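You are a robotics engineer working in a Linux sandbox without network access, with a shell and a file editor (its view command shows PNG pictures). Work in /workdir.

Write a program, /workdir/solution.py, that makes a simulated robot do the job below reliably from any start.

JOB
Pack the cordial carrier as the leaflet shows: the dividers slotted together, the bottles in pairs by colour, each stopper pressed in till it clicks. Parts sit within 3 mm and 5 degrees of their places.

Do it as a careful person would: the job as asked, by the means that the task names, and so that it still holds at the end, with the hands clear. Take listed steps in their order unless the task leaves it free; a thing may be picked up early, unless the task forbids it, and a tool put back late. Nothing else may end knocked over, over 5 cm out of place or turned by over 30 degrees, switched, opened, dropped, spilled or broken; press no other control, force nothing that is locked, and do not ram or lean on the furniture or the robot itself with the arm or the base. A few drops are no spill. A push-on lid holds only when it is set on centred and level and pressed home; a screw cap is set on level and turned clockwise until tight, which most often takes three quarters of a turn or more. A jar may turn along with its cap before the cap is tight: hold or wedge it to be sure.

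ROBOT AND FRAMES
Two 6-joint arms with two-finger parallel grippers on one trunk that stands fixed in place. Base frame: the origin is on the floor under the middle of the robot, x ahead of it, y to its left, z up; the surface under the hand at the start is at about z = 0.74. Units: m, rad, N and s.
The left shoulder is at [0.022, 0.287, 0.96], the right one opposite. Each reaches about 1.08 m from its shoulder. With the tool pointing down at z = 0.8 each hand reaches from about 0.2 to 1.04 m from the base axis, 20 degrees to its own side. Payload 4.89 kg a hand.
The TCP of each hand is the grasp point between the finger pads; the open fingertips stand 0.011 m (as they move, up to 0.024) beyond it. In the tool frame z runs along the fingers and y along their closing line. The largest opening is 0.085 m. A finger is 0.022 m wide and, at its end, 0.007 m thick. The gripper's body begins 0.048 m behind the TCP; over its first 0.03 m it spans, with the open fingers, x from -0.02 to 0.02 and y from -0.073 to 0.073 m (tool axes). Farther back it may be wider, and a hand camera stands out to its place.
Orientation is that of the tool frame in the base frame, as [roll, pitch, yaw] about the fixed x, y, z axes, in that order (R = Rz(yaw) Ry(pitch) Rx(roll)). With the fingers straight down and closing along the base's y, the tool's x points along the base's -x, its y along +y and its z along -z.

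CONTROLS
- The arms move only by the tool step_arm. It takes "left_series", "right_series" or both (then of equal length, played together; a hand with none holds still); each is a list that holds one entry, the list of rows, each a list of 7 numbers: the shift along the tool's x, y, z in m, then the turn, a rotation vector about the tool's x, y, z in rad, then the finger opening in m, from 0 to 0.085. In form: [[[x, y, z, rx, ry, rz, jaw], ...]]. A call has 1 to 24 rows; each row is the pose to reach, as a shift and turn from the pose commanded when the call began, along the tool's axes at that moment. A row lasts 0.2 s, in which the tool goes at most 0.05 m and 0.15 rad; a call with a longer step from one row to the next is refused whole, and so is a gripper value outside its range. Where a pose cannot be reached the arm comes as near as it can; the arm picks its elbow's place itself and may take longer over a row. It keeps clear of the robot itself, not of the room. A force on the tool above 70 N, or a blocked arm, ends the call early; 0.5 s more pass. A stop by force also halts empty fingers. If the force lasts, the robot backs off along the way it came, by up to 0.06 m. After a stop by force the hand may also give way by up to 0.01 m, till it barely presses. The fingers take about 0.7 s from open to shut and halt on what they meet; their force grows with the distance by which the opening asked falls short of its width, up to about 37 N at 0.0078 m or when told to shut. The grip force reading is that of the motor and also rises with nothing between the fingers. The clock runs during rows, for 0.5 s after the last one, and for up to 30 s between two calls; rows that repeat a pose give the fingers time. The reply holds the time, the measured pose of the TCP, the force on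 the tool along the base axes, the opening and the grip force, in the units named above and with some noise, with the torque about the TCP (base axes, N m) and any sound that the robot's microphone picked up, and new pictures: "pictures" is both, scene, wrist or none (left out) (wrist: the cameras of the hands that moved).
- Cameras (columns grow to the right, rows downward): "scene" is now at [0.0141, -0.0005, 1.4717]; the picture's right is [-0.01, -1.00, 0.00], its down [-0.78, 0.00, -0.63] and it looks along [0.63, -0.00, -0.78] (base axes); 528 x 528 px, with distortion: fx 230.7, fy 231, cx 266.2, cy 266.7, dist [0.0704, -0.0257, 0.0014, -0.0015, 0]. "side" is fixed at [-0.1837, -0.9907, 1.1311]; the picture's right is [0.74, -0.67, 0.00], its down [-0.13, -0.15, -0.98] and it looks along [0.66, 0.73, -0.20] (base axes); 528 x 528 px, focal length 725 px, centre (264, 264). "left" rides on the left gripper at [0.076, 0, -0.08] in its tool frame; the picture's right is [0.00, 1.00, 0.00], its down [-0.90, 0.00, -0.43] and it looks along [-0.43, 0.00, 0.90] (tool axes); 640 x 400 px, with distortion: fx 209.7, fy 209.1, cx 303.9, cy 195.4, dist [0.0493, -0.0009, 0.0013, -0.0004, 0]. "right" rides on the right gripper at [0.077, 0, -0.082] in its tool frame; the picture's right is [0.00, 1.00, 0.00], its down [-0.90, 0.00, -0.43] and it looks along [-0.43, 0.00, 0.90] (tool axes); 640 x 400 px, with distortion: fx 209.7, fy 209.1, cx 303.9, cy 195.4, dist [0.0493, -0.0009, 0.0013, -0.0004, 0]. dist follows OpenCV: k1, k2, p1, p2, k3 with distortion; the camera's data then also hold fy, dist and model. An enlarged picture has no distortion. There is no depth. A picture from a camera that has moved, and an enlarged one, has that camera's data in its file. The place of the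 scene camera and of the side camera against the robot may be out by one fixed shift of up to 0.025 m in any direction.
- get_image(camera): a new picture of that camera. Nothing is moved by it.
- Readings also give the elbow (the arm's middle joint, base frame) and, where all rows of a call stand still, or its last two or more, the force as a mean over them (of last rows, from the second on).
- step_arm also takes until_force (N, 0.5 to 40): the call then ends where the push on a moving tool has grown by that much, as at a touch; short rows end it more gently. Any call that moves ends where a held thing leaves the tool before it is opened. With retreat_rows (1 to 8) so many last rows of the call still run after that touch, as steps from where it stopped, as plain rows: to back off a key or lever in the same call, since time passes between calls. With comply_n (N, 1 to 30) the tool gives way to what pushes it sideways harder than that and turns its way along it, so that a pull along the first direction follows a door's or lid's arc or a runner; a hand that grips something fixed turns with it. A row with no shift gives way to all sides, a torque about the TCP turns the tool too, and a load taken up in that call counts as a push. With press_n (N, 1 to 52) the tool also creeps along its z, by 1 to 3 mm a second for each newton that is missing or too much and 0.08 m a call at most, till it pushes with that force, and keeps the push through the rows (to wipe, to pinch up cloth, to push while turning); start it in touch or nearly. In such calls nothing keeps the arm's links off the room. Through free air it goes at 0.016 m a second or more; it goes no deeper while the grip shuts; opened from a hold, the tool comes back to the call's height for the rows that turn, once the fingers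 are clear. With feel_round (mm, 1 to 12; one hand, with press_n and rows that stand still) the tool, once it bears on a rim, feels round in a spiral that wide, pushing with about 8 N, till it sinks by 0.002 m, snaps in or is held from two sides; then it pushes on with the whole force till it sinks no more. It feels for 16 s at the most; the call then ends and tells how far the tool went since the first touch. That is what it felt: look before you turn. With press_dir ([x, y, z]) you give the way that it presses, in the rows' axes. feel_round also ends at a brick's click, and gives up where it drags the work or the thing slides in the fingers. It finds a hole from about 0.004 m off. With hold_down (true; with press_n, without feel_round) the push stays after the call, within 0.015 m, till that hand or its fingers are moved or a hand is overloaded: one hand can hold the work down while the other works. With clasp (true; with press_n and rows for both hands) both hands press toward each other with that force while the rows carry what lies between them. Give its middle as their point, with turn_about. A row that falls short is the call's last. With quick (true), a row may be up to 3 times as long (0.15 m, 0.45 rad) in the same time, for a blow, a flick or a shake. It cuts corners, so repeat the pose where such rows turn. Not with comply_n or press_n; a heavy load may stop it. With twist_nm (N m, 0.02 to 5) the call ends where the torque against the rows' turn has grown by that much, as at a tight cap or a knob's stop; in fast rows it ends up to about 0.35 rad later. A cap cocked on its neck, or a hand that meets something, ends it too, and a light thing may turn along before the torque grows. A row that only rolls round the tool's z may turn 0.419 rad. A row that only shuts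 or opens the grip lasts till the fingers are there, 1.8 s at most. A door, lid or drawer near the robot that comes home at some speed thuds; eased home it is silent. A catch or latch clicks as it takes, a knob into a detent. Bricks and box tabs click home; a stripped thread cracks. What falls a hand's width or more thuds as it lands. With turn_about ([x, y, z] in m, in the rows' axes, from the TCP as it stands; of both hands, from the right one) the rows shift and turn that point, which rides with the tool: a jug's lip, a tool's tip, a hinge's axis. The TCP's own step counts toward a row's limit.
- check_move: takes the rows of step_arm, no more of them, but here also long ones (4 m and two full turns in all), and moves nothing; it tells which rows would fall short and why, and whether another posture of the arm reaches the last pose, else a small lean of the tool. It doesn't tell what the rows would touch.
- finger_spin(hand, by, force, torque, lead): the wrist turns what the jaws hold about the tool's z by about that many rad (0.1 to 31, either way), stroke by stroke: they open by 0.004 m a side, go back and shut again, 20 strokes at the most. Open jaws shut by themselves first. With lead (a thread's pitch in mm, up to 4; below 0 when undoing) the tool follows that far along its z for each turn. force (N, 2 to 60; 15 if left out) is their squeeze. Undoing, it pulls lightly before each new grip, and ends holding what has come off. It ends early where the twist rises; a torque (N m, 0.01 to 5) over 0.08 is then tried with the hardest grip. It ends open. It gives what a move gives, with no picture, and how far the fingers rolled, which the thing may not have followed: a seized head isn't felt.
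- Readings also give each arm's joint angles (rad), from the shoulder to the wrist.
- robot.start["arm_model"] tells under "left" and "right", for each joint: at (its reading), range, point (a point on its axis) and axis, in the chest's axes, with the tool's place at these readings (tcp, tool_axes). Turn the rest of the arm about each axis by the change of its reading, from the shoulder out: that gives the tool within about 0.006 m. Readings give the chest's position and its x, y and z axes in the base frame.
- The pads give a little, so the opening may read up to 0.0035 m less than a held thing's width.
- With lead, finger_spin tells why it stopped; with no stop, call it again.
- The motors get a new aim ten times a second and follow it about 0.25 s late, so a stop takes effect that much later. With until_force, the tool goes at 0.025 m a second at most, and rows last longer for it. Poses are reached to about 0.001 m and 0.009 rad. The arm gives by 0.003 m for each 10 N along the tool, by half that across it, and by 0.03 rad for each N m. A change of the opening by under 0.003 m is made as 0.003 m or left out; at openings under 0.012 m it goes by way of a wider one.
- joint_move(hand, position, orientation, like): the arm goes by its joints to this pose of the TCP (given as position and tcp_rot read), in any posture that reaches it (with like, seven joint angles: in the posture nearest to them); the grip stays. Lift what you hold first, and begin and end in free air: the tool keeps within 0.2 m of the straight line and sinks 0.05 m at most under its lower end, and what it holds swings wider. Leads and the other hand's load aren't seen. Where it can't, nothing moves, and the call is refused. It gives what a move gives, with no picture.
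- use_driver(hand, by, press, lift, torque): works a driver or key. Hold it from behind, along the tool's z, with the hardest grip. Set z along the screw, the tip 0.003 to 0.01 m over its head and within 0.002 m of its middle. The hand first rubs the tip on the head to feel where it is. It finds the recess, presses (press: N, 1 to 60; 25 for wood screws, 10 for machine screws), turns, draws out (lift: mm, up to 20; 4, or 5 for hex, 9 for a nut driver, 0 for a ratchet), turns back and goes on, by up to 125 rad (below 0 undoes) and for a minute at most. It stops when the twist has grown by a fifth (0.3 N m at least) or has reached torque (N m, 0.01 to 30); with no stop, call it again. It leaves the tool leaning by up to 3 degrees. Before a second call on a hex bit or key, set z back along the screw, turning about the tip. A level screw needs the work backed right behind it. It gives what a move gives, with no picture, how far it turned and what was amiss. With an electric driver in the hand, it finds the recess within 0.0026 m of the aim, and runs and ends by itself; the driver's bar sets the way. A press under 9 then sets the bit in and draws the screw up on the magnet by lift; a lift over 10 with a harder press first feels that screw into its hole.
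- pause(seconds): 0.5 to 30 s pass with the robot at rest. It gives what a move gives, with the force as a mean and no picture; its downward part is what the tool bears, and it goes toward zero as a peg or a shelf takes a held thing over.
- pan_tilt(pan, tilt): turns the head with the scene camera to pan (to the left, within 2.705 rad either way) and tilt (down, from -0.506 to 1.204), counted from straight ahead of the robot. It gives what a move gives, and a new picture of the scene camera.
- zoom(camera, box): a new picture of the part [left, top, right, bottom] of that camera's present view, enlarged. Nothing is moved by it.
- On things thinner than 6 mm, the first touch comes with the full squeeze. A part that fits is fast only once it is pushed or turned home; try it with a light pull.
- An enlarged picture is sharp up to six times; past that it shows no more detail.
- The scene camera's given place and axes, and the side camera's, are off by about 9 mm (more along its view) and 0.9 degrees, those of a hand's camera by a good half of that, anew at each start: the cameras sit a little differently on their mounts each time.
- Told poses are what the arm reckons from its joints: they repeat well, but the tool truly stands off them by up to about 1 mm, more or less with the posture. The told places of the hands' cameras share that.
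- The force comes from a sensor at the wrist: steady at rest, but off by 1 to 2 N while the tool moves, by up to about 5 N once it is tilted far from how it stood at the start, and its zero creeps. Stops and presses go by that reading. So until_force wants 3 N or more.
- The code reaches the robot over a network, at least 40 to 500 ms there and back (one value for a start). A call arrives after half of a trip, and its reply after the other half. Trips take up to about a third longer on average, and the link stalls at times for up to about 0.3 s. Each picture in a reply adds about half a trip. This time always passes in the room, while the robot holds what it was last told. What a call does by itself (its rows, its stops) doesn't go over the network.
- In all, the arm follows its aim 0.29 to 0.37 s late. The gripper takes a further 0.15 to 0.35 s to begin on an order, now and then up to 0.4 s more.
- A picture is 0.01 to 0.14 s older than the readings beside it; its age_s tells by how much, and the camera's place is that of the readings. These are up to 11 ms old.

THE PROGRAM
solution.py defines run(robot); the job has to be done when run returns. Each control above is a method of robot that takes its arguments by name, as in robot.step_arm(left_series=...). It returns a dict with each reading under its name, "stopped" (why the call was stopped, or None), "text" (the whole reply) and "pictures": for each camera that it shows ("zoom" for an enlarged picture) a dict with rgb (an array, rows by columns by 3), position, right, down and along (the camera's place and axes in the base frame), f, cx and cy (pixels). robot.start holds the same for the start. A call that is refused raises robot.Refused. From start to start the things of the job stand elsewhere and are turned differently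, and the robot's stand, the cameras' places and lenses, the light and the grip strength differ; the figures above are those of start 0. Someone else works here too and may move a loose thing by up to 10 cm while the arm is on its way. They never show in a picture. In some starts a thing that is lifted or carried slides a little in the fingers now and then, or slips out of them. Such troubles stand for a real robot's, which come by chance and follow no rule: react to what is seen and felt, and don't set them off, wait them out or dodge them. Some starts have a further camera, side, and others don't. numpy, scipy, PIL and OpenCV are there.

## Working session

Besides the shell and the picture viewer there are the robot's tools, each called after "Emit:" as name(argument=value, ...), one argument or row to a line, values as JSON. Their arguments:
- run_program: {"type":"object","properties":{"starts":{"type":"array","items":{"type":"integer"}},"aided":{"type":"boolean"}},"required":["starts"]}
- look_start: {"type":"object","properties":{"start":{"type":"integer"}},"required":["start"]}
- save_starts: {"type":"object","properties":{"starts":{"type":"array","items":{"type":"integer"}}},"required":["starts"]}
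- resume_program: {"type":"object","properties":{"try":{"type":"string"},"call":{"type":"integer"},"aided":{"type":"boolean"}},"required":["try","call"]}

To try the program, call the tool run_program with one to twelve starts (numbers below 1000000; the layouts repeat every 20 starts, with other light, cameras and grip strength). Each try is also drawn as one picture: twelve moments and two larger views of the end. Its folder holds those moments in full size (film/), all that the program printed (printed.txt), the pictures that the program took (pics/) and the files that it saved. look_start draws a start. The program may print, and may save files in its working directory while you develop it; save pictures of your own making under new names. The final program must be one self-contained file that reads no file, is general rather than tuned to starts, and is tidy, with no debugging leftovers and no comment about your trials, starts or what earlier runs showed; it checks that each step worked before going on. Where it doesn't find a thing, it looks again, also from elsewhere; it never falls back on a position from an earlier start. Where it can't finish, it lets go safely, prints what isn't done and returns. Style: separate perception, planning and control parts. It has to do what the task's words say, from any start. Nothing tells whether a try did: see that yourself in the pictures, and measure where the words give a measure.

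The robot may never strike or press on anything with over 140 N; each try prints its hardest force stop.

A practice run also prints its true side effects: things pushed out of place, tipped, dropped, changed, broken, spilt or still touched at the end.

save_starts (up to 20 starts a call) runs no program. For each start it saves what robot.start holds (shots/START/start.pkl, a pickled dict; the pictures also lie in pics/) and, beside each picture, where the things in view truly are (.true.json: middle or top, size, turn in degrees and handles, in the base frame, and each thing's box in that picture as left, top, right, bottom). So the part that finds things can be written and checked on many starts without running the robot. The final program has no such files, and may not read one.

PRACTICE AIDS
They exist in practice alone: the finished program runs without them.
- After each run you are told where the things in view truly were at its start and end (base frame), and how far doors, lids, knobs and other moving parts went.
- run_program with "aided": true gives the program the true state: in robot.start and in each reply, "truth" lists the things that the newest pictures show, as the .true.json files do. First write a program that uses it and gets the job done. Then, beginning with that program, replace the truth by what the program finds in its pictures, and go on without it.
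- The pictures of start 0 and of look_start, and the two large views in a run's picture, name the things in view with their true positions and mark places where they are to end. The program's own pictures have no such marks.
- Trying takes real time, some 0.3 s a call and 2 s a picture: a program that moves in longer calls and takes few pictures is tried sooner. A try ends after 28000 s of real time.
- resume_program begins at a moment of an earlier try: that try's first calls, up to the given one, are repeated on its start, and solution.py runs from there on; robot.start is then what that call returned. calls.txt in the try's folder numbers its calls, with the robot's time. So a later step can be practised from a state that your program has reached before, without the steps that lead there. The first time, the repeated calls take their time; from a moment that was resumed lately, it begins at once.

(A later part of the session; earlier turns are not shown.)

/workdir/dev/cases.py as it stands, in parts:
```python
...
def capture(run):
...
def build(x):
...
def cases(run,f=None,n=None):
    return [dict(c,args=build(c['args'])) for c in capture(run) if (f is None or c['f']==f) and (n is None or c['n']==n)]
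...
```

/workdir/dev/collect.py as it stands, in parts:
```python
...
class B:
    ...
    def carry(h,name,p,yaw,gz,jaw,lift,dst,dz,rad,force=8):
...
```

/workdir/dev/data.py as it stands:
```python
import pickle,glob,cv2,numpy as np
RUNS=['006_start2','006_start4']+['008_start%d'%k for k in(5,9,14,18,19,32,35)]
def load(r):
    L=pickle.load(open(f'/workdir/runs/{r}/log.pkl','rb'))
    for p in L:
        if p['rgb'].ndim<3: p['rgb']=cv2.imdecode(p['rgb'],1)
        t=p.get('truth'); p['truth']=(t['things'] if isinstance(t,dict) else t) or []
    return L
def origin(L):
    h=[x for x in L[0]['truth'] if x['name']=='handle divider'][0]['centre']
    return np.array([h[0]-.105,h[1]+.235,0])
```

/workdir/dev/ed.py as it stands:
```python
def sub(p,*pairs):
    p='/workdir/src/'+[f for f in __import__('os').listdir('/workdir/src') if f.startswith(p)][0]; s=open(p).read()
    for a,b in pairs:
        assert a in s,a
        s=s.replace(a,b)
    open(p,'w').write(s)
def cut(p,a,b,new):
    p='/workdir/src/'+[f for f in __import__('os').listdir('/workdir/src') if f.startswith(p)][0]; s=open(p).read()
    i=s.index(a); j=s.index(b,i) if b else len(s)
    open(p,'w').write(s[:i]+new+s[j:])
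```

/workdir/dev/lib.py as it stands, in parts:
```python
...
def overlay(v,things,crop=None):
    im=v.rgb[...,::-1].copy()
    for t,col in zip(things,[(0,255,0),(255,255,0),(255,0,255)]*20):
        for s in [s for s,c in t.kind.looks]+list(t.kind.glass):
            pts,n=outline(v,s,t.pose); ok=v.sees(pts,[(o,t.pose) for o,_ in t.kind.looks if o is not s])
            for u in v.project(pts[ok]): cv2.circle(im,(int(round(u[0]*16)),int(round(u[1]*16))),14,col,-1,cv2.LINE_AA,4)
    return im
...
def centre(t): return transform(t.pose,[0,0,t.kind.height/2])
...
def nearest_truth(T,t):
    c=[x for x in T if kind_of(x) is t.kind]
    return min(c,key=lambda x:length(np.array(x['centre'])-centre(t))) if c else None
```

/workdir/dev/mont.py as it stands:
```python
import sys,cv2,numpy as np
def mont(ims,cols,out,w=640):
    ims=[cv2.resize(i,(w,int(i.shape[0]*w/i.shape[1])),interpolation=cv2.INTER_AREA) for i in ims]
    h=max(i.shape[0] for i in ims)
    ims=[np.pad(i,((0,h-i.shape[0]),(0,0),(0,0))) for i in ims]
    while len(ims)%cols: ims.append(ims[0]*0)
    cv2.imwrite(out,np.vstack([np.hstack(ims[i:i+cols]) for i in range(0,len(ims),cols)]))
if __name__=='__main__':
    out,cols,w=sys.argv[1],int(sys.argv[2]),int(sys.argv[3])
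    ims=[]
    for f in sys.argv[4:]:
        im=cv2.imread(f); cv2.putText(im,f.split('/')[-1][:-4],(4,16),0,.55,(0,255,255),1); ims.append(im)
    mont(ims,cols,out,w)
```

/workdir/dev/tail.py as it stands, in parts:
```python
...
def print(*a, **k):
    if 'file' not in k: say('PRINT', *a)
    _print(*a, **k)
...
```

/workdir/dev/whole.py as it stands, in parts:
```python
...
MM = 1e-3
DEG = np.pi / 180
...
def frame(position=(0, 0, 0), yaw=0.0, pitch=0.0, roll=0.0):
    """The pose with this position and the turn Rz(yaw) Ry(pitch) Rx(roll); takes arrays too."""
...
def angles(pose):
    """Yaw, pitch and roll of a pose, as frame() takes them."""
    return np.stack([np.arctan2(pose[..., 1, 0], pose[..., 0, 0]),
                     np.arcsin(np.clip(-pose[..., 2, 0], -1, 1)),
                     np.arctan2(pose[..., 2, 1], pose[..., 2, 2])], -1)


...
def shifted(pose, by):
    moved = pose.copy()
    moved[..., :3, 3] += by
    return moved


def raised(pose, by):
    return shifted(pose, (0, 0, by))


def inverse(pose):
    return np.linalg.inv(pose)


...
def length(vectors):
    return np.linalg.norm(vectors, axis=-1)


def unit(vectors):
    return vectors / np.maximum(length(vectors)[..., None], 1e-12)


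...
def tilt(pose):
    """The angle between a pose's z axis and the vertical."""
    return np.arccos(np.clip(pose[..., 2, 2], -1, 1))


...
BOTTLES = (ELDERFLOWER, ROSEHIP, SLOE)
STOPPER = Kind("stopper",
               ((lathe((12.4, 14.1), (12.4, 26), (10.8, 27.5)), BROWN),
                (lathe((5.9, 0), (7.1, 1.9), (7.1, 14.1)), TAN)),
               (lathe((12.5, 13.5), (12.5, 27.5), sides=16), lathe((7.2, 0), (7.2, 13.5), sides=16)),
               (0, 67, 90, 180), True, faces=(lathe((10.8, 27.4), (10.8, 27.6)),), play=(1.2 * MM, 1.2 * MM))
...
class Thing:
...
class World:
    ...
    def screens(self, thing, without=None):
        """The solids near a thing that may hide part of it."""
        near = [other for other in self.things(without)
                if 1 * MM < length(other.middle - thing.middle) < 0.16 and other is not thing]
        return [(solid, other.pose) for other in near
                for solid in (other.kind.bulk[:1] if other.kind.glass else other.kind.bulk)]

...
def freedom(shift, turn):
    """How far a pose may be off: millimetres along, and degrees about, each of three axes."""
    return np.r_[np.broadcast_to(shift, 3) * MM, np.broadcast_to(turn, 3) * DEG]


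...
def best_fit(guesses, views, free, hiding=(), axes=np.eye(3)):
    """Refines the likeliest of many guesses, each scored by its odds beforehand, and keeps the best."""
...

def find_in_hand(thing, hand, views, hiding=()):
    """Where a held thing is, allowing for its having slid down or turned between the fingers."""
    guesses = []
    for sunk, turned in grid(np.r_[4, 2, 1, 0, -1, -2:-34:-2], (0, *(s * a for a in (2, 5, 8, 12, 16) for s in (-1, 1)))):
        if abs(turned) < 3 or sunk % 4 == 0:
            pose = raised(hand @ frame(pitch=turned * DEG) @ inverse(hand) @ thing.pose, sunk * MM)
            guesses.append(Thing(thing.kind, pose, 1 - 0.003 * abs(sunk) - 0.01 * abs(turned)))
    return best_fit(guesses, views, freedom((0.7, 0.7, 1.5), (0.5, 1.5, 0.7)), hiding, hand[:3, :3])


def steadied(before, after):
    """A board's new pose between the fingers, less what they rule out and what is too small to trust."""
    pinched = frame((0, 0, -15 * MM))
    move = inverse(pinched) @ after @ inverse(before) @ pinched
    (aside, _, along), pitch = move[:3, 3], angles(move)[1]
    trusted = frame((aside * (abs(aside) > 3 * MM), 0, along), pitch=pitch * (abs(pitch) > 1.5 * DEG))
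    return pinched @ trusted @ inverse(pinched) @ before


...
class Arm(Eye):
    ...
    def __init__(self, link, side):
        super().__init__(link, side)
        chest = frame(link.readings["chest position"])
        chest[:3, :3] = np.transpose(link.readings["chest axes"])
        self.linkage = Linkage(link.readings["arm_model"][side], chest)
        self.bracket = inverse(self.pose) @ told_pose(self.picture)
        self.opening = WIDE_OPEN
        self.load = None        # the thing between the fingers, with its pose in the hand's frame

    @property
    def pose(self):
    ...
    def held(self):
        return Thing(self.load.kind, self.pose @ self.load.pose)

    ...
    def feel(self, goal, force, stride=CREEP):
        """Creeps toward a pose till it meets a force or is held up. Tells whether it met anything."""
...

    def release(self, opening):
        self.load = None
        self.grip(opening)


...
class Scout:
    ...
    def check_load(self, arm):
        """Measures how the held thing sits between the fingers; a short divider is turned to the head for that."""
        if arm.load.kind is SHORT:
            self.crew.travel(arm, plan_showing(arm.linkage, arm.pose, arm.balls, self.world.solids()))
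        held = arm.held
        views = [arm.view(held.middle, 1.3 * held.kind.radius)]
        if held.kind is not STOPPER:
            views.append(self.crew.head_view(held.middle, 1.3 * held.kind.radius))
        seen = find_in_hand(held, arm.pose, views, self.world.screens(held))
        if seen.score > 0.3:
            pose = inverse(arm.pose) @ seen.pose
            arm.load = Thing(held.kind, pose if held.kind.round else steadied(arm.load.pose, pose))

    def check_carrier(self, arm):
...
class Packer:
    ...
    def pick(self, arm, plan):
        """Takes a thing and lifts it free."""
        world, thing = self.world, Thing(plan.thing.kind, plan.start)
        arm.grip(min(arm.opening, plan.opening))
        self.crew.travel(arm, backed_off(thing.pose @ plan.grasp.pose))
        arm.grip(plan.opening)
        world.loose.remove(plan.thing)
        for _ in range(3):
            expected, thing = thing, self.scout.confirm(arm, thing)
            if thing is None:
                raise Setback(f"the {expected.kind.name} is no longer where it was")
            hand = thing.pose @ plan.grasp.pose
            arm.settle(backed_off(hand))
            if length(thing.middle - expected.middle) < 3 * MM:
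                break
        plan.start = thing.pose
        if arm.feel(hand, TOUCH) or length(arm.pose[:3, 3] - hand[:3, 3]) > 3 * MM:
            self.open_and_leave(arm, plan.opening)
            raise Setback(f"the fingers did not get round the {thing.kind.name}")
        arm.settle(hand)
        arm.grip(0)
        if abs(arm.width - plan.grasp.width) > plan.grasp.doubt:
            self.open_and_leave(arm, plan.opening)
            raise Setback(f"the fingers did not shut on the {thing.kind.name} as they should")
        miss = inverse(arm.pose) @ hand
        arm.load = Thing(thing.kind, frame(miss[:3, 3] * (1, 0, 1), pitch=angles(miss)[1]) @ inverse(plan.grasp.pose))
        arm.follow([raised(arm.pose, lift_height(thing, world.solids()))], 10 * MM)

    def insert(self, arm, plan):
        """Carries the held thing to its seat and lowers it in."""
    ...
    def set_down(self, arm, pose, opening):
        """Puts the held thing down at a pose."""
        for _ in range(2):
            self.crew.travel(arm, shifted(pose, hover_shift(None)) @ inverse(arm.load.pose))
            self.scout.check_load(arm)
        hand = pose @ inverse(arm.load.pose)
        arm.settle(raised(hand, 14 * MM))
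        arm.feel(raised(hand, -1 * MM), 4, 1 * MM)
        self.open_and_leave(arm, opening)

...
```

```bash
cd /workdir && cat dev/lib.py && ls runs/015_start39 && df -h /workdir | tail -1
```

```text
import sys,glob; sys.path.insert(0,'/workdir/dev')
from data import *
SRC='\n'.join(open(f).read() for f in sorted(glob.glob('/workdir/src/*.py')))
import os
if open('/workdir/dev/whole.py').read()!=SRC:
    open(f'/tmp/w{os.getpid()}','w').write(SRC); os.system(f'cp /tmp/w{os.getpid()} /workdir/dev/w{os.getpid()} && mv /workdir/dev/w{os.getpid()} /workdir/dev/whole.py')
from whole import *
from mont import mont
import time
np.set_printoptions(suppress=True,precision=2,linewidth=200)
def hand_of(p): q=p['pose']; return frame(q[:3],*q[3:])
def mkview(p,cams):
    H=hand_of(p); return View(p,cams[p['hand']],[(s,H) for s in finger_solids(p['width'])])
def overlay(v,things,crop=None):
    im=v.rgb[...,::-1].copy()
    for t,col in zip(things,[(0,255,0),(255,255,0),(255,0,255)]*20):
        for s in [s for s,c in t.kind.looks]+list(t.kind.glass):
            pts,n=outline(v,s,t.pose); ok=v.sees(pts,[(o,t.pose) for o,_ in t.kind.looks if o is not s])
            for u in v.project(pts[ok]): cv2.circle(im,(int(round(u[0]*16)),int(round(u[1]*16))),14,col,-1,cv2.LINE_AA,4)
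    return im
KINDS={'short':SHORT,'handle':HANDLE,'elder':ELDERFLOWER,'rose':ROSEHIP,'sloe':SLOE,'cork':STOPPER,'bottle carrier':CARRIER}
def kind_of(x):
    for k,v in KINDS.items():
        if x['name'].startswith(k): return v
def centre(t): return transform(t.pose,[0,0,t.kind.height/2])
def true_thing(x):
    k=kind_of(x); yaw=x['yaw']*DEG+(np.pi/2 if k is CARRIER else 0)
    return Thing(k,frame(np.array(x['centre'])-[0,0,k.height/2],yaw))
def nearest_truth(T,t):
    c=[x for x in T if kind_of(x) is t.kind]
    return min(c,key=lambda x:length(np.array(x['centre'])-centre(t))) if c else None
calls.txt
cases.pkl
film
film.png
log.pkl
log.txt
pics
printed.txt
solution.py
/dev/vda        252G  9.0G   73G  11% /
```

```bash
cd /workdir && cat dev/tail.py && sed -n 1,200p runs/015_start39/log.txt | cut -c1-150 | sed -n 20,75p
```

```text
# ======================= development tail (recording) =======================
import pickle as _pk, time as _time, traceback as _tb, functools as _ft, os as _os
_LOG = []; _T = [None]; _F = [None]; _NOW = [0.0]
def say(*a):
    if _F[0] is None: _F[0] = open('log.txt', 'w')
    print('%d %.0f' % (len(_LOG), _NOW[0]), *a, file=_F[0], flush=True)
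def _pack(r):
    r = dict(r)
    if r.get('pictures'): r['pictures'] = {k: {**p, 'rgb': cv2.imencode('.png', np.ascontiguousarray(p['rgb']))[1]} for k, p in r['pictures'].items()}
    return r
def _unpack(r):
    r = dict(r)
    if r.get('pictures'): r['pictures'] = {k: {**p, 'rgb': cv2.imdecode(p['rgb'], 1)} for k, p in r['pictures'].items()}
    return r
class _End(BaseException): pass
class _Proxy:
    def __init__(s, robot, old=None, upto=None):
        s.r = robot; s.old = old; s.upto = upto
        s.Refused = robot.Refused if robot else type('Refused', (Exception,), {})
        s.start = _unpack(old[0][2]) if old else robot.start
        _LOG.append(('start', {}, _pack(s.start))); s.note(s.start)
    def note(s, r):
        t = r.get('truth'); t = t['things'] if isinstance(t, dict) else t
        if t: _T[0] = t
        _NOW[0] = r.get('time', _NOW[0])
    def __getattr__(s, name):
        def call(**kw):
            n = len(_LOG)
            if s.old and n <= (s.upto or len(s.old) - 1):
                if s.old[n][0] != name: say('DIVERGED', name, s.old[n][0]); raise _End
                r = _unpack(s.old[n][2])
            elif s.r is None: raise _End
            else: r = getattr(s.r, name)(**kw)
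            _LOG.append((name, kw, _pack(r))); s.note(r)
            ex = [x[:130] for x in r['text'].split('\n') if x.startswith('heard')]
            st = r.get('stopped')
            if ex or (st and 'as much as was asked' not in st): say('EVENT', ex, st and st[:130])
            return r
        return call
_KN = {'short': SHORT, 'handle': HANDLE, 'elder': ELDERFLOWER, 'rose': ROSEHIP, 'sloe': SLOE, 'cork': STOPPER, 'bottle carrier': CARRIER}
def _r(v, n=1): return str(np.round(np.asarray(v, float), n).tolist()).replace(' ', '')
def _err(t):
    c = transform(t.pose, [0, 0, t.kind.height / 2])
    X = [x for x in _T[0] or [] if any(x['name'].startswith(k) and v is t.kind for k, v in _KN.items())]
    s = '%s %.2f %s t%.0f' % (t.kind.name[:6], t.score, _r(c * 1000), tilt(t.pose) / DEG)
    if X:
        x = min(X, key=lambda x: length(np.array(x['centre']) - c)); s += ' ERR%s T%s' % (_r((c - x['centre']) * 1000), x.get('tilt'))
    return s
def _wrap(owner, name, after):
    f = getattr(owner, name) if owner else globals()[name]
    @_ft.wraps(f)
    def g(*a, **k):
        t0 = _time.process_time(); r = f(*a, **k); m = after(r, *a, **k); dt = _time.process_time() - t0
        if m: say(name, m, '(%.0fs)' % dt if dt > 3 else '')
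        return r
    setattr(owner, name, g) if owner else globals().__setitem__(name, g)
_ang = lambda p: _r(angles(p) / DEG, 0)
_wrap(None, 'find_mat', lambda r, *a: '%.2f %s %s' % (r.score, _r(r.pose[:3, 3] * 1000), _ang(r.pose)))
_wrap(None, 'find_carrier', lambda r, *a: _err(r) + _ang(r.pose))
_wrap(None, 'search', lambda r, k, *a: k.name + ' ' + ' '.join('%.2f' % t.score for t in r))
_wrap(None, 'find_again', lambda r, t, v, *a: not _IN[0] and _err(r) + ' moved' + _r((r.middle - t.middle) * 1000) + ' fill %.2f' % fill(r, v))
_wrap(None, 'find_in_hand', lambda r, t, h, *a: _err(r) + ' slid' + _r((r.middle - t.middle) @ h[:3, :3] * 1000) + _r(angles(inverse(h) @ r.pose @ inverse(t.pose) @ h) / DEG))
_wrap(None, 'plan_step', lambda p, l, w, s: s.name + (' NONE' if not p else ' %s%s %s>%s cost %.1f' % (p.side, '' if p.seat else ' DETOUR', _ang(p.start @ p.grasp.pose), _ang(p.goal @ p.grasp.pose), p.cost)))
_wrap(Scout, 'calibrate', lambda r, s, side, first: '%s %s %s mount %s drift %s mat %s' % (side, _err(s.world.carrier), _r(angles(s.world.carrier.pose) / DEG), _r(s.crew.arms[side].camera.mount[:3, 3] * 1000), _r(s.crew.arms[side].camera.drift * 1000), _r(s.world.mat.pose[:3, 3] * 1000)))
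_wrap(Scout, 'check_carrier', lambda r, s, a: ('' if r else 'UNSEEN ') + _err(s.world.carrier) + _r(angles(s.world.carrier.pose)[:1] / DEG))
_wrap(Scout, 'survey', lambda r, s, side, *a: side + ' ' + str(dict(Counter(t.kind.name[:6] for t in s.world.loose))) + ' clutter %d' % len(s.world.clutter[side]))
_wrap(Packer, 'lower', lambda r, s, arm, hand, d: '%s %s' % (r, _r((arm.pose - hand)[:3, 3] * 1000)))
_wrap(Arm, 'feel', lambda r, a, g, f, *x: f > 10 and '%s %s F%s' % (r, f, a.link.readings[a.name + '_contact_force']))
_rec = recognise; _IN = [0]
def recognise(kind, spot, levels, views, reach, hiding=()):
    _IN[0] = 1; r = _rec(kind, spot, levels, views, reach, hiding); _IN[0] = 0
    if isinstance(views, tuple): say('examine', _err(r))
    return r
_CASES = []; _DEPTH = [0]
def _plain(x):
    if isinstance(x, View):
        k = x.__dict__.get('_png')
        if k is None: k = x._png = cv2.imencode('.png', x.rgb)[1]
        return ('V', k, x.focal, x.centre, x.told, dict(vars(x.camera)), _plain(x.fingers))
    if isinstance(x, Solid): return ('S', x.corners)
    if isinstance(x, Kind): return ('K', x.name)
    if isinstance(x, Thing): return ('T', x.kind.name, x.pose, x.score)
    if isinstance(x, World): return ('W', _plain(x.mat), _plain(x.carrier), _plain(x.loose), {s.name: p for s, p in x.packed.items()}, {k: _plain(v) for k, v in x.clutter.items()})
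    if isinstance(x, Seat): return ('E', x.name)
    if isinstance(x, (list, tuple)): return [_plain(y) for y in x]
    if isinstance(x, dict): return None
    return x
def _keep(name, f):
    def g(*a, **k):
        if not _DEPTH[0]: _CASES.append(dict(f=name, n=len(_LOG), args=_plain(a), truth=_T[0]))
        _DEPTH[0] += 1
        try: return f(*a, **k)
        finally: _DEPTH[0] -= 1
    return g
for _n in 'recognise find_again find_in_hand search find_clutter find_carrier plan_step refine'.split(): globals()[_n] = _keep(_n, globals()[_n])
_print = print
def print(*a, **k):
    if 'file' not in k: say('PRINT', *a)
    _print(*a, **k)
_run = run
REPLAY = None
def run(robot):
    old = _pk.load(open(REPLAY[0], 'rb')) if REPLAY else None
    t0 = _time.process_time()
    try: _run(_Proxy(robot, old, REPLAY and REPLAY[1]))
    except _End: pass
    except Exception: say(_tb.format_exc()); _print(_tb.format_exc()[-600:])
    finally:
        say('cpu %.0f' % (_time.process_time() - t0))
        if robot: _pk.dump(_LOG, open('log.pkl', 'wb')); _pk.dump(_CASES, open('cases.pkl', 'wb'))
62 87 examine stoppe 0.63 [848.9,-292.9,767.6] t0 ERR[0.9,-1.9,-1.4] T0
62 87 survey right {'short ': 2, 'handle': 1, 'stoppe': 6} clutter 0 (17s)
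69 102 find_carrier carrie 0.95 [817.3,5.9,786.3] t0 ERR[-2.7,0.9,0.3] T0[0.0,-0.0,0.0] 
90 134 calibrate left carrie 0.92 [820.7,3.2,786.3] t0 [-0.1,-0.0,0.0] mount [-1.4,2.4,-0.3] drift [-1.1,1.6,-0.5] mat [842.6,2.7,751.3] 
90 134 search yellow bottle 0.57 0.51 0.23 0.20 
90 134 search red bottle 0.38 0.34 
90 134 search purple bottle 0.41 0.40 
102 147 examine yellow 0.56 [745.0,190.0,810.2] t0 ERR[1.0,-2.0,0.2] T0
102 147 examine red bo 0.38 [760.8,252.9,810.0] t0 ERR[0.8,-2.1,-0.0] T0
102 147 examine red bo 0.39 [870.5,253.0,810.1] t0 ERR[0.5,-2.0,0.1] T0
102 147 examine purple 0.44 [870.7,168.2,809.8] t0 ERR[0.7,-1.8,-0.2] T0
110 156 examine yellow 0.61 [775.9,471.2,763.8] t91 ERR[0.9,-1.8,0.8] T90
110 156 examine purple 0.42 [871.1,338.2,809.5] t0 ERR[1.1,-1.8,-0.5] T0
110 156 survey left {'short ': 2, 'handle': 1, 'stoppe': 6, 'yellow': 2, 'purple': 2, 'red bo': 2} clutter 1 (8s)
110 156 plan_step left short divider right [0.0,-10.0,0.0]>[-0.0,-10.0,0.0] cost 0.5 
116 172 find_again short  0.90 [790.7,-150.6,781.3] t0 ERR[0.7,-0.6,-0.7] T0 moved[0.0,1.0,0.1] fill 0.95 
124 186 check_carrier carrie 0.93 [820.7,3.6,786.3] t0 ERR[0.7,-1.4,0.3] T0[-0.0] 
127 189 find_in_hand short  0.81 [819.0,31.9,908.4] t0 ERR[-0.0,-0.1,0.4] T0 slid[-5.3,-0.0,-16.4][0.3,0.3,-0.3] 
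131 195 check_carrier carrie 0.93 [820.3,3.6,786.3] t0 ERR[0.3,-1.4,0.3] T0[-0.0] 
133 199 lower False [0.4,-0.0,54.7] 
139 206 find_in_hand short  0.79 [820.0,30.9,880.4] t1 ERR[0.0,-1.1,0.4] T0 slid[-0.2,-0.2,0.4][-0.4,0.3,-0.3] 
143 213 check_carrier carrie 0.90 [819.9,3.5,786.3] t0 ERR[0.9,-1.5,0.3] T0[-0.0] 
147 224 lower True [0.3,-0.0,0.0] 
149 228 plan_step right short divider right [-0.0,-0.0,0.0]>[-0.0,-0.0,0.0] cost 0.1 
153 233 find_again short  0.93 [790.6,-210.4,782.3] t0 ERR[0.6,-0.4,0.3] T0 moved[0.2,1.1,0.1] fill 0.88 
159 244 PRINT right short divider: the short divider slipped out of the fingers
160 245 EVENT [] stopped in row 3 (right hand): the held thing left the tool; the commanded pose is now the measured one
161 247 PRINT right short divider: the right hand was stopped: stopped in row 3 (right hand): the held thing left the tool; the commanded pose is now 
168 256 search handle divider 0.36 
168 256 search short divider 0.61 0.52 0.33 0.31 (3s)
176 268 examine short  0.59 [790.5,-211.5,781.1] t0 ERR[0.5,-1.5,-0.9] T0
176 268 examine handle 0.37 [926.5,-231.8,816.5] t0 ERR[1.5,-1.8,-1.5] T0
176 268 search stopper 0.60 0.59 0.56 0.56 0.55 0.49 (6s)
186 281 examine stoppe 0.50 [669.7,-250.7,752.6] t0 ERR[0.7,-1.7,-1.4] T0
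186 281 examine stoppe 0.64 [699.6,-325.8,764.8] t0 ERR[0.6,-1.8,-0.2] T0
186 281 examine stoppe 0.60 [790.5,-292.8,768.6] t0 ERR[0.5,-1.8,-0.4] T0
196 291 examine stoppe 0.71 [799.6,-391.6,765.2] t0 ERR[0.6,-1.6,0.2] T0
196 291 examine stoppe 0.68 [848.7,-350.8,768.6] t0 ERR[0.7,-1.8,-0.4] T0
196 291 examine stoppe 0.67 [848.9,-292.8,767.9] t0 ERR[0.9,-1.8,-1.1] T0
196 291 survey right {'yellow': 2, 'purple': 2, 'red bo': 2, 'short ': 1, 'handle': 1, 'stoppe': 6} clutter 0 (16s)
196 291 plan_step right short divider right [0.0,-0.0,0.0]>[-0.0,-0.0,0.0] cost 0.1 
200 299 find_again short  0.91 [790.5,-210.4,781.2] t0 ERR[0.5,-0.4,-0.8] T0 moved[0.0,1.1,0.1] fill 0.89 
208 315 check_carrier carrie 0.89 [820.8,3.1,786.3] t0 ERR[0.8,-1.9,0.3] T0[-0.1] 
211 318 find_in_hand short  0.83 [819.1,-25.4,926.7] t0 ERR[0.1,-0.4,0.7] T0 slid[-1.4,0.2,1.6][-0.1,-0.3,-0.2] 
214 324 check_carrier carrie 0.84 [820.7,3.6,786.3] t0 ERR[0.7,-1.4,0.3] T0[-0.1] 
217 333 lower True [-0.1,-0.3,0.0] 
219 337 plan_step handle divider right [90.0,-10.0,0.0]>[90.0,-10.0,0.0] cost 1.9 
223 343 find_again handle 0.78 [924.5,-231.4,816.6] t0 ERR[-0.5,-1.4,-1.4] T0 moved[-2.0,0.5,0.1] fill 0.58 
233 360 check_carrier carrie 0.94 [821.0,2.5,786.3] t0 ERR[1.0,-1.5,0.3] T0[-0.1] 
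235 360 find_in_hand handle 0.69 [821.0,2.8,961.8] t0 ERR[0.0,-1.2,-0.2] T0 slid[-0.4,-0.0,1.5][-0.1,0.1,-0.4] 
239 364 find_in_hand handle 0.71 [820.9,1.5,916.2] t0 ERR[-0.1,-1.5,0.2] T0 slid[-0.3,0.4,0.2][-0.0,0.1,-0.3] 
240 364 check_carrier carrie 0.94 [820.6,2.6,786.3] t0 ERR[0.6,-1.4,0.3] T0[-0.0] 
244 377 lower True [-0.2,0.4,-0.1] 
246 380 plan_step far yellow bottle left [14.0,-8.0,0.0]>[15.0,-8.0,0.0] cost 0.4 
252 396 find_again yellow 0.70 [744.9,190.2,810.3] t0 ERR[0.9,-1.8,0.3] T0 moved[-0.2,0.3,0.1] fill 0.88 
262 413 check_carrier carrie 0.91 [820.8,2.4,786.3] t0 ERR[0.8,-1.6,0.3] T0[0.1] 
```

```bash
cd /workdir && grep -n "DETOUR" -A6 runs/015_start39/log.txt | cut -c1-170 | grep -v stop | sed -n 1,14p; grep -l "bottle.*DETOUR" runs/*/log.txt; ls runs/*/cases.pkl
```

```text
80:277 438 plan_step near yellow bottle left DETOUR [91.0,46.0,0.0]>[30.0,-45.0,0.0] cost 10.8 
81-282 447 find_again yellow 0.61 [776.1,472.3,763.5] t91 ERR[1.1,-0.7,0.5] T90 moved[0.2,1.0,-0.3] fill 0.82 
82-293 468 find_in_hand yellow 0.52 [733.5,343.1,844.4] t16 ERR[-17.5,-12.9,7.4] T1 slid[7.4,-0.0,2.2][-0.1,-15.8,0.1] 
83-298 475 find_in_hand yellow 0.54 [734.4,343.4,838.3] t2 ERR[-14.6,-10.6,14.3] T15 slid[0.1,0.1,0.7][-0.0,2.2,0.0] 
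84-312 495 examine yellow 0.54 [736.5,345.5,810.0] t0 ERR[0.5,-1.5,0.0] T0
85-312 495 plan_step near yellow bottle left [14.0,-0.0,0.0]>[-15.0,-0.0,0.0] cost 0.1 
86-316 501 find_again yellow 0.73 [736.5,345.5,810.1] t0 ERR[0.5,-1.5,0.1] T0 moved[-0.1,-0.0,0.1] fill 0.85 
runs/010_start12/log.txt
runs/010_start18/log.txt
runs/010_start19/log.txt
runs/010_start2/log.txt
runs/010_start4/log.txt
runs/011_start1/log.txt
runs/011_start13/log.txt
runs/011_start19/log.txt
runs/011_start2/log.txt
runs/014_start14/log.txt
runs/014_start2/log.txt
runs/014_start5/log.txt
runs/014_start9/log.txt
runs/015_start21/log.txt
runs/015_start22/log.txt
runs/015_start24/log.txt
runs/015_start25/log.txt
runs/015_start29/log.txt
runs/015_start33/log.txt
runs/015_start38/log.txt
runs/015_start39/log.txt
runs/015_start52/log.txt
runs/009_start11/cases.pkl
runs/010_start0/cases.pkl
runs/010_start12/cases.pkl
runs/010_start18/cases.pkl
runs/010_start19/cases.pkl
runs/010_start2/cases.pkl
runs/010_start4/cases.pkl
runs/010_start5/cases.pkl
runs/010_start9/cases.pkl
runs/011_start1/cases.pkl
runs/011_start13/cases.pkl
runs/011_start19/cases.pkl
runs/011_start3/cases.pkl
runs/011_start5/cases.pkl
runs/011_start8/cases.pkl
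runs/014_start10/cases.pkl
runs/014_start14/cases.pkl
runs/014_start15/cases.pkl
runs/014_start16/cases.pkl
runs/014_start17/cases.pkl
runs/014_start2/cases.pkl
runs/014_start5/cases.pkl
runs/014_start6/cases.pkl
runs/014_start7/cases.pkl
runs/014_start9/cases.pkl
runs/015_start21/cases.pkl
runs/015_start22/cases.pkl
runs/015_start23/cases.pkl
runs/015_start24/cases.pkl
runs/015_start25/cases.pkl
runs/015_start28/cases.pkl
runs/015_start29/cases.pkl
runs/015_start33/cases.pkl
runs/015_start34/cases.pkl
runs/015_start38/cases.pkl
runs/015_start39/cases.pkl
runs/015_start52/cases.pkl
```

```bash
cd /workdir && cat > dev/mk3.py <<'E'
import sys,glob,pickle; sys.path.insert(0,'/workdir/dev')
from cases import capture
out=[]
for f in sorted(glob.glob('/workdir/runs/*/cases.pkl')):
    run=f.split('/')[-2]
    if run<'010': continue
    for c in capture(run):
        if c['f']=='find_in_hand' and c['truth']: out.append(dict(c,run=run))
pickle.dump(out,open('/workdir/dev/held.pkl','wb')); print(len(out))
E
timeout 500 python dev/mk3.py; cat > dev/h1.py <<'E'
from lib import *
from cases import build
import pickle
C=pickle.load(open('/workdir/dev/held.pkl','rb'))
for c in C:
    t=build(c['args'][0]); H=c['args'][1]
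    if t.kind not in BOTTLES: continue
    x=nearest_truth(c['truth'],t); d=(np.array(x['centre'])-centre(t))*1000
    body=length(centre(t)-H[:3,3])<0.03
    if length(d)>4 or body: print(c['run'],c['n'],'body' if body else 'neck','hand',(angles(H)/DEG).round(),'d',d.round(1),'inhand',(d@H[:3,:3]).round(1),'T',x.get('tilt'),'t%.0f'%(tilt(t.pose)/DEG))
E
cd dev && OMP_NUM_THREADS=1 timeout 500 python h1.py
```

```text
1169
010_start0 231 neck hand [-30.   0.   0.] d [-0.5 -0.3  4.2] inhand [-0.3 -0.5  4.2] T 1 t1
010_start0 340 neck hand [-0.  0.  0.] d [-0.2  0.1  4.7] inhand [-0.2  0.1  4.7] T 0 t0
010_start12 351 body hand [ 45. -55.  -0.] d [ 0.6 -1.2  1.3] inhand [ 0.8 -1.3  1.1] T 0 t0
010_start12 356 body hand [ 44. -55.   1.] d [ 0.2 -1.4  0.4] inhand [-0.1 -1.2  0.9] T 0 t0
010_start18 250 body hand [ 15. -40.   0.] d [2.9 2.  0.4] inhand [ 2.8  1.2 -1.9] T 1 t0
010_start18 255 body hand [ 16. -40.  -1.] d [2.5 1.1 0. ] inhand [ 2.1  0.4 -1.7] T 0 t0
010_start18 393 neck hand [ 0. -0.  0.] d [0.2 0.2 4.4] inhand [0.2 0.3 4.4] T 1 t0
010_start19 239 body hand [ 30. -45.  -0.] d [ 1.  -1.1  1.9] inhand [ 1.6 -1.4  1.1] T 0 t0
010_start19 244 body hand [ 29. -45.   0.] d [ 1.  -0.7 -0.5] inhand [ 0.  -1.1 -0.7] T 0 t0
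010_start4 339 body hand [ 30. -55.   0.] d [-0.3 -0.1  1.3] inhand [0.9 0.1 1. ] T 1 t0
010_start4 344 body hand [ 30. -56.   0.] d [-1.2  0.3 -2.9] inhand [-2.9  0.9 -0.9] T 1 t0
010_start5 582 neck hand [-0.  0.  0.] d [-1.6  2.4  3.7] inhand [-1.6  2.4  3.7] T 0 t0
010_start5 634 neck hand [-31.  -0.  -0.] d [-0.1  2.4  3.7] inhand [-1.3  2.   3.7] T 1 t0
010_start5 661 neck hand [-0. -0. -0.] d [-1.2  2.9  2.9] inhand [-1.2  2.9  2.9] T 1 t0
011_start19 235 body hand [ 30. -45.   0.] d [ 0.6 -0.9  0.5] inhand [ 0.4 -1.1  0.3] T 1 t0
011_start19 240 body hand [ 31. -45.  -1.] d [ 1.5 -2.  -1.1] inhand [-0.6 -2.5 -1. ] T 0 t1
015_start24 331 body hand [30. -0.  0.] d [-2.5  0.1  0.6] inhand [-2.1  1.4  0.6] T 88 t90
015_start24 336 body hand [30. -2.  0.] d [-2.3 -0.4  0.2] inhand [-2.2  0.8  0.3] T 86 t90
015_start24 367 body hand [ -0. -45.  -0.] d [-2.2  1.2 -0.2] inhand [-1.7  1.2  1.4] T 0 t0
015_start24 372 body hand [  1. -43.  -0.] d [-1.9  0.8 -2.4] inhand [-3.1  0.8 -0.4] T 2 t0
015_start38 256 body hand [ 15. -40.   0.] d [ 0.8  2.2 -0.5] inhand [ 0.7  1.9 -1.2] T 1 t0
015_start38 261 body hand [ 15. -40.  -0.] d [ 0.7  1.4 -1.6] inhand [-0.2  1.2 -1.8] T 1 t0
015_start39 293 body hand [ 31. -45.  -0.] d [17.2 12.6 -1.2] inhand [ 14.2   2.2 -15.9] T 1 t0
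015_start39 298 body hand [ 30. -29.  -0.] d [ 14.8  10.9 -13.7] inhand [  9.3   2.  -20.9] T 15 t0
015_start52 340 body hand [ 44. -55.   0.] d [ 1.  -0.9 -0.8] inhand [-0.6 -1.3 -0.6] T 1 t0
015_start52 345 body hand [ 44. -55.   0.] d [ 1.  -1.  -2.1] inhand [-1.7 -1.4 -1.2] T 0 t0
```

```bash
cd /workdir && python - <<'E'
import sys; sys.path.insert(0,'dev')
from ed import *
cut('c_','def find_in_hand','def steadied','''def find_in_hand(thing, hand, former, views, hiding=()):
    """Where a held thing is, allowing for its having slid down or turned since the hand had a former pose."""
    up, formerly_up = np.array([0, 0, 1.0]), hand[:3, :3] @ former[2, :3]
    ups = unit(np.linspace(up, formerly_up, 1 + round(3 * length(up - formerly_up))))
    guesses = []
    for up, sunk, turned in itertools.product(ups, (4, 2, 1, 0, -1, *range(-2, -34, -2)),
                                              (0, 2, -2, 5, -5, 8, -8, 12, -12, 16, -16)):
        if abs(turned) < 3 or sunk % 4 == 0:
            pose = shifted(hand @ frame(pitch=turned * DEG) @ inverse(hand) @ thing.pose, sunk * MM * up)
            guesses.append(Thing(thing.kind, pose, 1 - 0.003 * abs(sunk) - 0.01 * abs(turned)))
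    return best_fit(guesses, views, freedom((0.7, 0.7, 1.5), (0.5, 1.5, 0.7)), hiding, hand[:3, :3])


''')
E
cat > dev/h2.py <<'E'
from lib import *
from cases import build
import pickle
C=pickle.load(open('/workdir/dev/held.pkl','rb'))
rng=np.random.default_rng(0); ims=[]
for c in C:
    t=build(c['args'][0]); H=c['args'][1]
    if t.kind not in BOTTLES or length(centre(t)-H[:3,3])>0.03 or tilt(t.pose)>0.5: continue
    t,H,V,hid=build(c['args']); x=nearest_truth(c['truth'],t)
    former=H@frame(pitch=np.pi/2)
    up=H[:3,:3]@former[2,:3]
    res=[]
    for s in (0,8,15,23):
        if c['run']=='015_start39' and s: continue
        g=Thing(t.kind,shifted(t.pose,up*s*MM)); t0=time.time()
        r=find_in_hand(g,H,former,V,hid); res.append('%.2f %s t%.0f'%(r.score,((centre(r)-x['centre'])*1000).round(0),tilt(r.pose)/DEG))
        if s==0 and len(ims)<4 and c['n'] in(293,351,250,367): ims.append(overlay(V[0],[r]))
    print(c['run'],c['n'],'T',x.get('tilt'),' | '.join(res),'%.1fs'%(time.time()-t0),flush=True)
mont(ims,2,'/workdir/pics/a.png',640)
E
cd dev && OMP_NUM_THREADS=1 timeout 570 python h2.py
```

```text
010_start12 351 T 0 0.53 [-1.  0.  0.] t2 | 0.56 [-7. -5.  3.] t0 | 0.52 [ 1.  3. -1.] t2 | 0.52 [ 1.  3. -1.] t2 4.9s
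010_start12 356 T 0 0.54 [-1.  1. -1.] t0 | 0.58 [-8. -6.  3.] t0 | 0.54 [-1.  1. -1.] t0 | 0.61 [-3. -2.  1.] t2 4.8s
010_start18 250 T 1 0.55 [-4. -2.  1.] t1 | 0.46 [-5. -2. -1.] t0 | 0.52 [-4. -2. -1.] t1 | 0.52 [-4. -2. -1.] t1 6.5s
010_start18 255 T 0 0.53 [-3. -1.  0.] t1 | 0.52 [-2. -1. -0.] t0 | 0.54 [-3. -1.  0.] t1 | 0.54 [-3. -1.  0.] t1 5.9s
010_start19 239 T 0 0.63 [ 0.  1. -1.] t1 | 0.63 [ 0.  1. -1.] t1 | 0.61 [ 1.  2. -1.] t2 | 0.62 [ 1.  2. -1.] t3 5.4s
010_start19 244 T 0 0.64 [ 1.  1. -0.] t2 | 0.63 [0. 1. 0.] t2 | 0.65 [0. 1. 0.] t1 | 0.65 [0. 1. 0.] t1 5.1s
010_start4 339 T 1 0.77 [-1. -1.  1.] t0 | 0.75 [ 1. -0. -0.] t0 | 0.76 [ 0. -1. -0.] t0 | 0.76 [ 0. -1. -0.] t0 5.6s
010_start4 344 T 1 0.75 [ 1. -1. -1.] t1 | 0.75 [ 1. -1. -1.] t1 | 0.75 [ 1. -1. -1.] t1 | 0.72 [ 0. -1.  3.] t3 5.6s
011_start19 235 T 1 0.61 [-3. -0.  2.] t2 | 0.60 [2. 3. 0.] t3 | 0.58 [1. 3. 0.] t1 | 0.59 [2. 3. 0.] t2 6.7s
011_start19 240 T 0 0.62 [-1.  2.  1.] t1 | 0.63 [-1.  2.  1.] t1 | 0.63 [-1.  2.  1.] t1 | 0.63 [-1.  2.  1.] t1 6.2s
015_start24 367 T 0 0.65 [ 2. -1.  2.] t2 | 0.63 [ 4. -1.  1.] t1 | 0.60 [ 5. -1.  1.] t0 | 0.60 [ 5. -1.  1.] t0 5.5s
015_start24 372 T 2 0.67 [ 1. -1.  2.] t0 | 0.66 [ 2. -1.  2.] t0 | 0.67 [ 1. -1.  2.] t0 | 0.67 [ 1. -1.  2.] t0 5.9s
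015_start38 256 T 1 0.57 [-1. -2.  2.] t0 | 0.59 [-1. -2.  2.] t2 | 0.58 [-0. -2.  2.] t0 | 0.58 [-0. -2.  2.] t0 6.6s
015_start38 261 T 1 0.57 [-1. -2.  2.] t0 | 0.57 [-1. -2.  2.] t0 | 0.57 [-1. -2.  2.] t1 | 0.57 [-1. -2.  2.] t1 6.2s
015_start39 293 T 1 0.58 [ 0. -2.  2.] t2 5.3s
015_start39 298 T 15 0.60 [-9. -7.  6.] t0 5.0s
015_start52 340 T 1 0.62 [-1.  1.  2.] t1 | 0.60 [0. 2. 1.] t1 | 0.61 [-0.  1.  1.] t1 | 0.61 [-0.  1.  1.] t1 4.9s
015_start52 345 T 0 0.61 [-1.  1.  2.] t0 | 0.61 [-1.  1.  2.] t0 | 0.60 [-0.  2.  1.] t1 | 0.60 [-0.  2.  1.] t1 5.1s
```

```bash
cd /workdir && cat > dev/mk3.py <<'E'
import sys,glob,pickle; sys.path.insert(0,'/workdir/dev')
from cases import capture
out=[]
for f in sorted(glob.glob('/workdir/runs/*/cases.pkl')):
    run=f.split('/')[-2]
    if run<'014': continue
    former=None
    for c in capture(run):
        if c['f']=='plan_step': former=None; k=0
        if c['f']=='find_again' and (former is None or k==0): former=c['args'][1][0][6][0][1]
        if c['f']=='find_in_hand' and c['truth']:
            a=c['args']
            if len(a)==4: a=[a[0],a[1],former,a[2],a[3]]
            out.append(dict(c,args=a,run=run,k=k)); former=a[1]; k+=1
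pickle.dump(out,open('/workdir/dev/held.pkl','wb')); print(len(out))
E
timeout 500 python dev/mk3.py; cat > dev/h1.py <<'E'
from lib import *
from cases import build
import pickle
C=pickle.load(open('/workdir/dev/held.pkl','rb'))
for c in C:
    t=build(c['args'][0]); H,F=c['args'][1:3]
    if t.kind is not STOPPER or c['k'] or length(H[2,:3]-F[2,:3])<0.2: continue
    x=nearest_truth(c['truth'],t); d=(np.array(x['centre'])-centre(t))*1000
    t,H,F,V,hid=build(c['args'])
    r=find_in_hand(t,H,F,V,hid); r0=find_in_hand(t,H,H,V,hid)
    f=lambda r:'%.2f %s t%.0f'%(r.score,((centre(r)-x['centre'])*1000).round(1),tilt(r.pose)/DEG)
    print(c['run'][4:],c['n'],'p %.0f>%.0f'%(angles(F)[1]/DEG,angles(H)[1]/DEG),'T',x.get('tilt'),'t%.0f'%(tilt(t.pose)/DEG),'prior',(-d).round(1),'old',f(r0),'new',f(r),flush=True)
E
cd dev && OMP_NUM_THREADS=1 timeout 500 python h1.py
```

```text
673
start14 553 p 40>-50 T 1 t0 prior [-0.3  0.3  1.4] old 0.63 [-0.1 -0.3  0.6] t1 new 0.63 [ 0.1 -0.2  0.6] t1
start14 623 p 39>-50 T 1 t0 prior [-1.8  0.6  1.7] old 0.82 [0.1 0.8 1.2] t1 new 0.83 [0.2 0.8 1.2] t1
start15 519 p 40>-50 T 0 t0 prior [-0.5 -0.1  0. ] old 0.75 [-0.3 -0.3 -0.7] t1 new 0.75 [-0.3 -0.3 -0.7] t1
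start15 554 p 49>-50 T 8 t0 prior [-1.8  0.2 -0.5] old 0.82 [-0.6  0.3  0.5] t8 new 0.81 [0.5 0.6 0.5] t8
start2 513 p 41>-50 T 1 t0 prior [0.6 2.6 1.4] old 0.65 [1.3 1.7 1.5] t0 new 0.67 [1.9 1.2 1.4] t0
start2 553 p -40>50 T 90 t90 prior [1.2 3.1 0.2] old 0.52 [0.4 2.4 0.6] t89 new 0.52 [0.4 2.3 0.1] t90
start2 582 p 39>-50 T 2 t0 prior [0.2 1.8 2.7] old 0.71 [1.5 1.7 1.7] t1 new 0.71 [1.5 1.7 1.7] t1
start2 646 p 50>-40 T 90 t90 prior [ 1.  -0.3  3.2] old 0.70 [2.3 2.1 1.5] t90 new 0.69 [2.1 2.3 1.4] t90
start2 684 p -48>41 T 2 t0 prior [ 0.7  1.9 -1.8] old 0.75 [-0.2  1.6  2.1] t2 new 0.75 [-0.2  1.6  2.1] t2
start2 778 p 41>-50 T 1 t0 prior [0.8 2.3 1.8] old 0.68 [1.5 2.2 1.5] t0 new 0.67 [1.8 2.1 1.5] t0
start5 457 p -17>50 T 0 t0 prior [ 0.7 -1.2 -0.2] old 0.70 [ 1.6 -1.9  0.2] t0 new 0.71 [ 1.6 -1.9  0.7] t1
start5 525 p 16>-50 T 1 t0 prior [ 0.8 -3.   0.2] old 0.76 [ 0.5 -3.2 -0.5] t1 new 0.75 [ 0.7 -3.6 -0.5] t1
start5 565 p 40>-49 T 0 t0 prior [ 1.2 -0.9 -0.6] old 0.69 [ 1.  -0.  -0.4] t2 new 0.69 [ 1.1  0.1 -0.4] t2
start5 651 p -26>40 T 0 t0 prior [-0.5 -2.9 -1.1] old 0.85 [-1.2 -1.3  1.2] t1 new 0.85 [-1.2 -1.3  1.2] t1
start9 537 p -26>-10 T 91 t90 prior [-0.3  0.6 -0.1] old 0.75 [-0.5 -0.5  0.7] t91 new 0.75 [-0.5 -0.5  0.7] t91
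start9 574 p 40>-50 T 0 t0 prior [ 1.3 -1.6  0.9] old 0.70 [ 1.5 -1.5  1.4] t1 new 0.71 [ 1.5 -1.5  1.5] t1
start21 622 p 39>-50 T 0 t0 prior [ 3.2 -3.   0.3] old 0.81 [ 2.4 -3.   1. ] t0 new 0.80 [ 2.3 -3.   1. ] t0
start22 611 p 40>-50 T 0 t0 prior [-0.9  0.1  2.2] old 0.76 [-0.3  0.3  0.6] t1 new 0.76 [-0.3  0.3  0.6] t1
start22 649 p -40>50 T 90 t90 prior [-1.3  1.9 -0.1] old 0.54 [-1.5  1.7  1. ] t89 new 0.53 [-1.5  1.7  0.8] t89
start22 685 p -41>50 T 1 t0 prior [-0.4  2.7 -0.8] old 0.72 [0.1 1.7 3.2] t1 new 0.72 [0.1 1.7 3.2] t1
start22 720 p -40>50 T 90 t90 prior [-1.2  2.1  0.6] old 0.48 [-1.5  1.4  0.9] t89 new 0.49 [-1.6  1.3  0.3] t90
start22 760 p 39>-50 T 1 t0 prior [-0.5  1.9  0.1] old 0.70 [0.7 2.  0.5] t1 new 0.70 [0.7 2.  0.6] t1
start23 548 p 40>-50 T 1 t0 prior [0.2 0.1 1.3] old 0.68 [0.8 0.3 0.6] t1 new 0.69 [0.9 0.5 0.6] t1
start25 476 p 17>-49 T 2 t0 prior [-0.4  0.5  0.7] old 0.77 [-1.2  0.8  0.6] t1 new 0.77 [-1.2  0.8  0.6] t1
start25 512 p 41>-50 T 2 t0 prior [-0.7 -0.7 -0.1] old 0.60 [-1.5  0.1 -0.2] t1 new 0.60 [-1.4  0.2 -0.1] t1
start25 582 p -26>40 T 1 t0 prior [-1.3 -2.6 -0.2] old 0.66 [-0.4 -2.4  0.9] t0 new 0.67 [-0.4 -2.4  1.2] t0
start28 536 p 41>-50 T 1 t0 prior [0.4 0.1 0.2] old 0.52 [-0.6 -0.4  0.8] t1 new 0.54 [-0.8 -0.7  0.9] t1
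start29 557 p -26>-10 T 91 t90 prior [-0.  -0.   0.9] old 0.78 [-0.9  0.8  1. ] t90 new 0.78 [-0.9  0.8  1. ] t90
start29 609 p 40>-50 T 0 t0 prior [-2.6  0.2 -0.4] old 0.70 [-1.5 -0.4  1.1] t1 new 0.72 [-2.3 -0.2  1.5] t3
start33 589 p 40>-50 T 1 t0 prior [-0.9  1.8  0.5] old 0.66 [-0.2  2.6 -0.1] t1 new 0.66 [-0.1  2.5 -0.1] t1
start34 500 p 17>-50 T 0 t0 prior [ 0.1 -0.   2.6] old 0.74 [-0.6 -0.3  1. ] t0 new 0.74 [-0.6 -0.3  1. ] t0
start34 541 p 40>-50 T 4 t0 prior [-2.8 -2.8  1.7] old 0.78 [-1.5 -1.2  0.9] t4 new 0.79 [-1.2 -0.9  0.9] t4
start38 573 p 40>-50 T 1 t0 prior [-0.1 -0.2 -0.6] old 0.63 [-0.4 -0.1 -0.3] t0 new 0.58 [-0.7 -0.3 -0.2] t1
start38 610 p -17>50 T 0 t0 prior [ 0.6 -0.  -1.1] old 0.57 [ 0.3 -2.3 -1.9] t5 new 0.75 [ 0.4 -2.4  0.1] t0
```

```bash
cd /workdir && python - <<'E'
import sys; sys.path.insert(0,'dev')
from ed import *
sub('e_',("""        self.load = None        # the thing between the fingers, with its pose in the hand's frame
""","""        self.load = None        # the thing between the fingers, with its pose in the hand's frame
        self.load_seen_at = None    # where the hand was when that pose was last measured
"""))
sub('f_',("find_in_hand(held, arm.pose, views, self.world.screens(held))","find_in_hand(held, arm.pose, arm.load_seen_at, views, self.world.screens(held))"),
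("""            arm.load = Thing(held.kind, pose if held.kind.round else steadied(arm.load.pose, pose))
""","""            arm.carry(held.kind, pose if held.kind.round else steadied(arm.load.pose, pose))
"""),
("arm.load = Thing(thing.kind, frame(miss[:3, 3] * (1, 0, 1), pitch=angles(miss)[1]) @ inverse(plan.grasp.pose))",
 "arm.carry(thing.kind, frame(miss[:3, 3] * (1, 0, 1), pitch=angles(miss)[1]) @ inverse(plan.grasp.pose))"),
("arm.feel(raised(hand, -1 * MM), 4, 1 * MM)","arm.feel(raised(hand, -1 * MM if arm.load.kind is STOPPER else -8 * MM), 4, 1 * MM)"))
sub('e_',("""    def release(self, opening):""","""    def carry(self, kind, pose):
        self.load, self.load_seen_at = Thing(kind, pose), self.pose

    def release(self, opening):"""))
E
sed -n 155,163p runs/015_start39/calls.txt | cut -c1-200; python dev/calls.py 015_start39 156 161 | cut -c1-260
cp solution.py /tmp/keep.py; cat > solution.py <<'E'
def run(robot):
    print(robot.start['text'][-300:] if 'text' in robot.start else '')
    r=robot.step_arm(right_series=[[[0,0,0,0,0,0,0.02]]*2]); print(r['stopped'], r['right_width'])
    r=robot.step_arm(right_series=[[[0,0,-0.01*i,0,0,0,0.02] for i in range(1,8)]]); print(r['stopped'], r['right_width'])
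E
```

```text
155 239.9 s step_arm
156 241.0 s step_arm
157 242.7 s step_arm
158 244.3 s step_arm
159 245.4 s step_arm
160 247.1 s pause
161 249.0 s step_arm
162 250.4 s step_arm
163 252.5 s step_arm
156 r 2  aim [ 0.791 -0.21   0.817] [ 0.1  0.2 -0.2] err [ 0.   0.  -0.2] 0.0 w20 F [-0.  0.  1.]   ["right joints allow a turn about the tool's z of: [2.967, -3.142]"]
157 r 2  aim [ 0.791 -0.21   0.817] [ 0.1  0.2 -0.2] err [ 0.   0.1 -0.1] 0.0 w6 F [-0.  0.  1.]   ["right joints allow a turn about the tool's z of: [2.967, -3.142]"]
158 r 4  aim [ 0.791 -0.21   0.837] [ 0.1  0.2 -0.2] err [-0.1  0.1  0.3] 0.0 w0 F [-0.  0.  1.]   ["right joints allow a turn about the tool's z of: [2.967, -3.142]"]
159 r 8  aim [ 0.791 -0.21   1.035] [ 0.1  0.2 -0.2] err [  -0.1    0.3 -133.2] 0.1 w0 F [-0.  0.  0.]  stopped in row 3  ["right joints allow a turn about the tool's z of: [2.967, -3.142]"]
160 pause {'seconds': 1}
161 r 6  aim [ 0.79  -0.21   1.035] [ 0.1  0.2 -0.2] err [0.1 0.2 0.9] 0.0 w0 F [-0.  0.  0.]   ["right joints allow a turn about the tool's z of: [2.967, -3.142]"]
```

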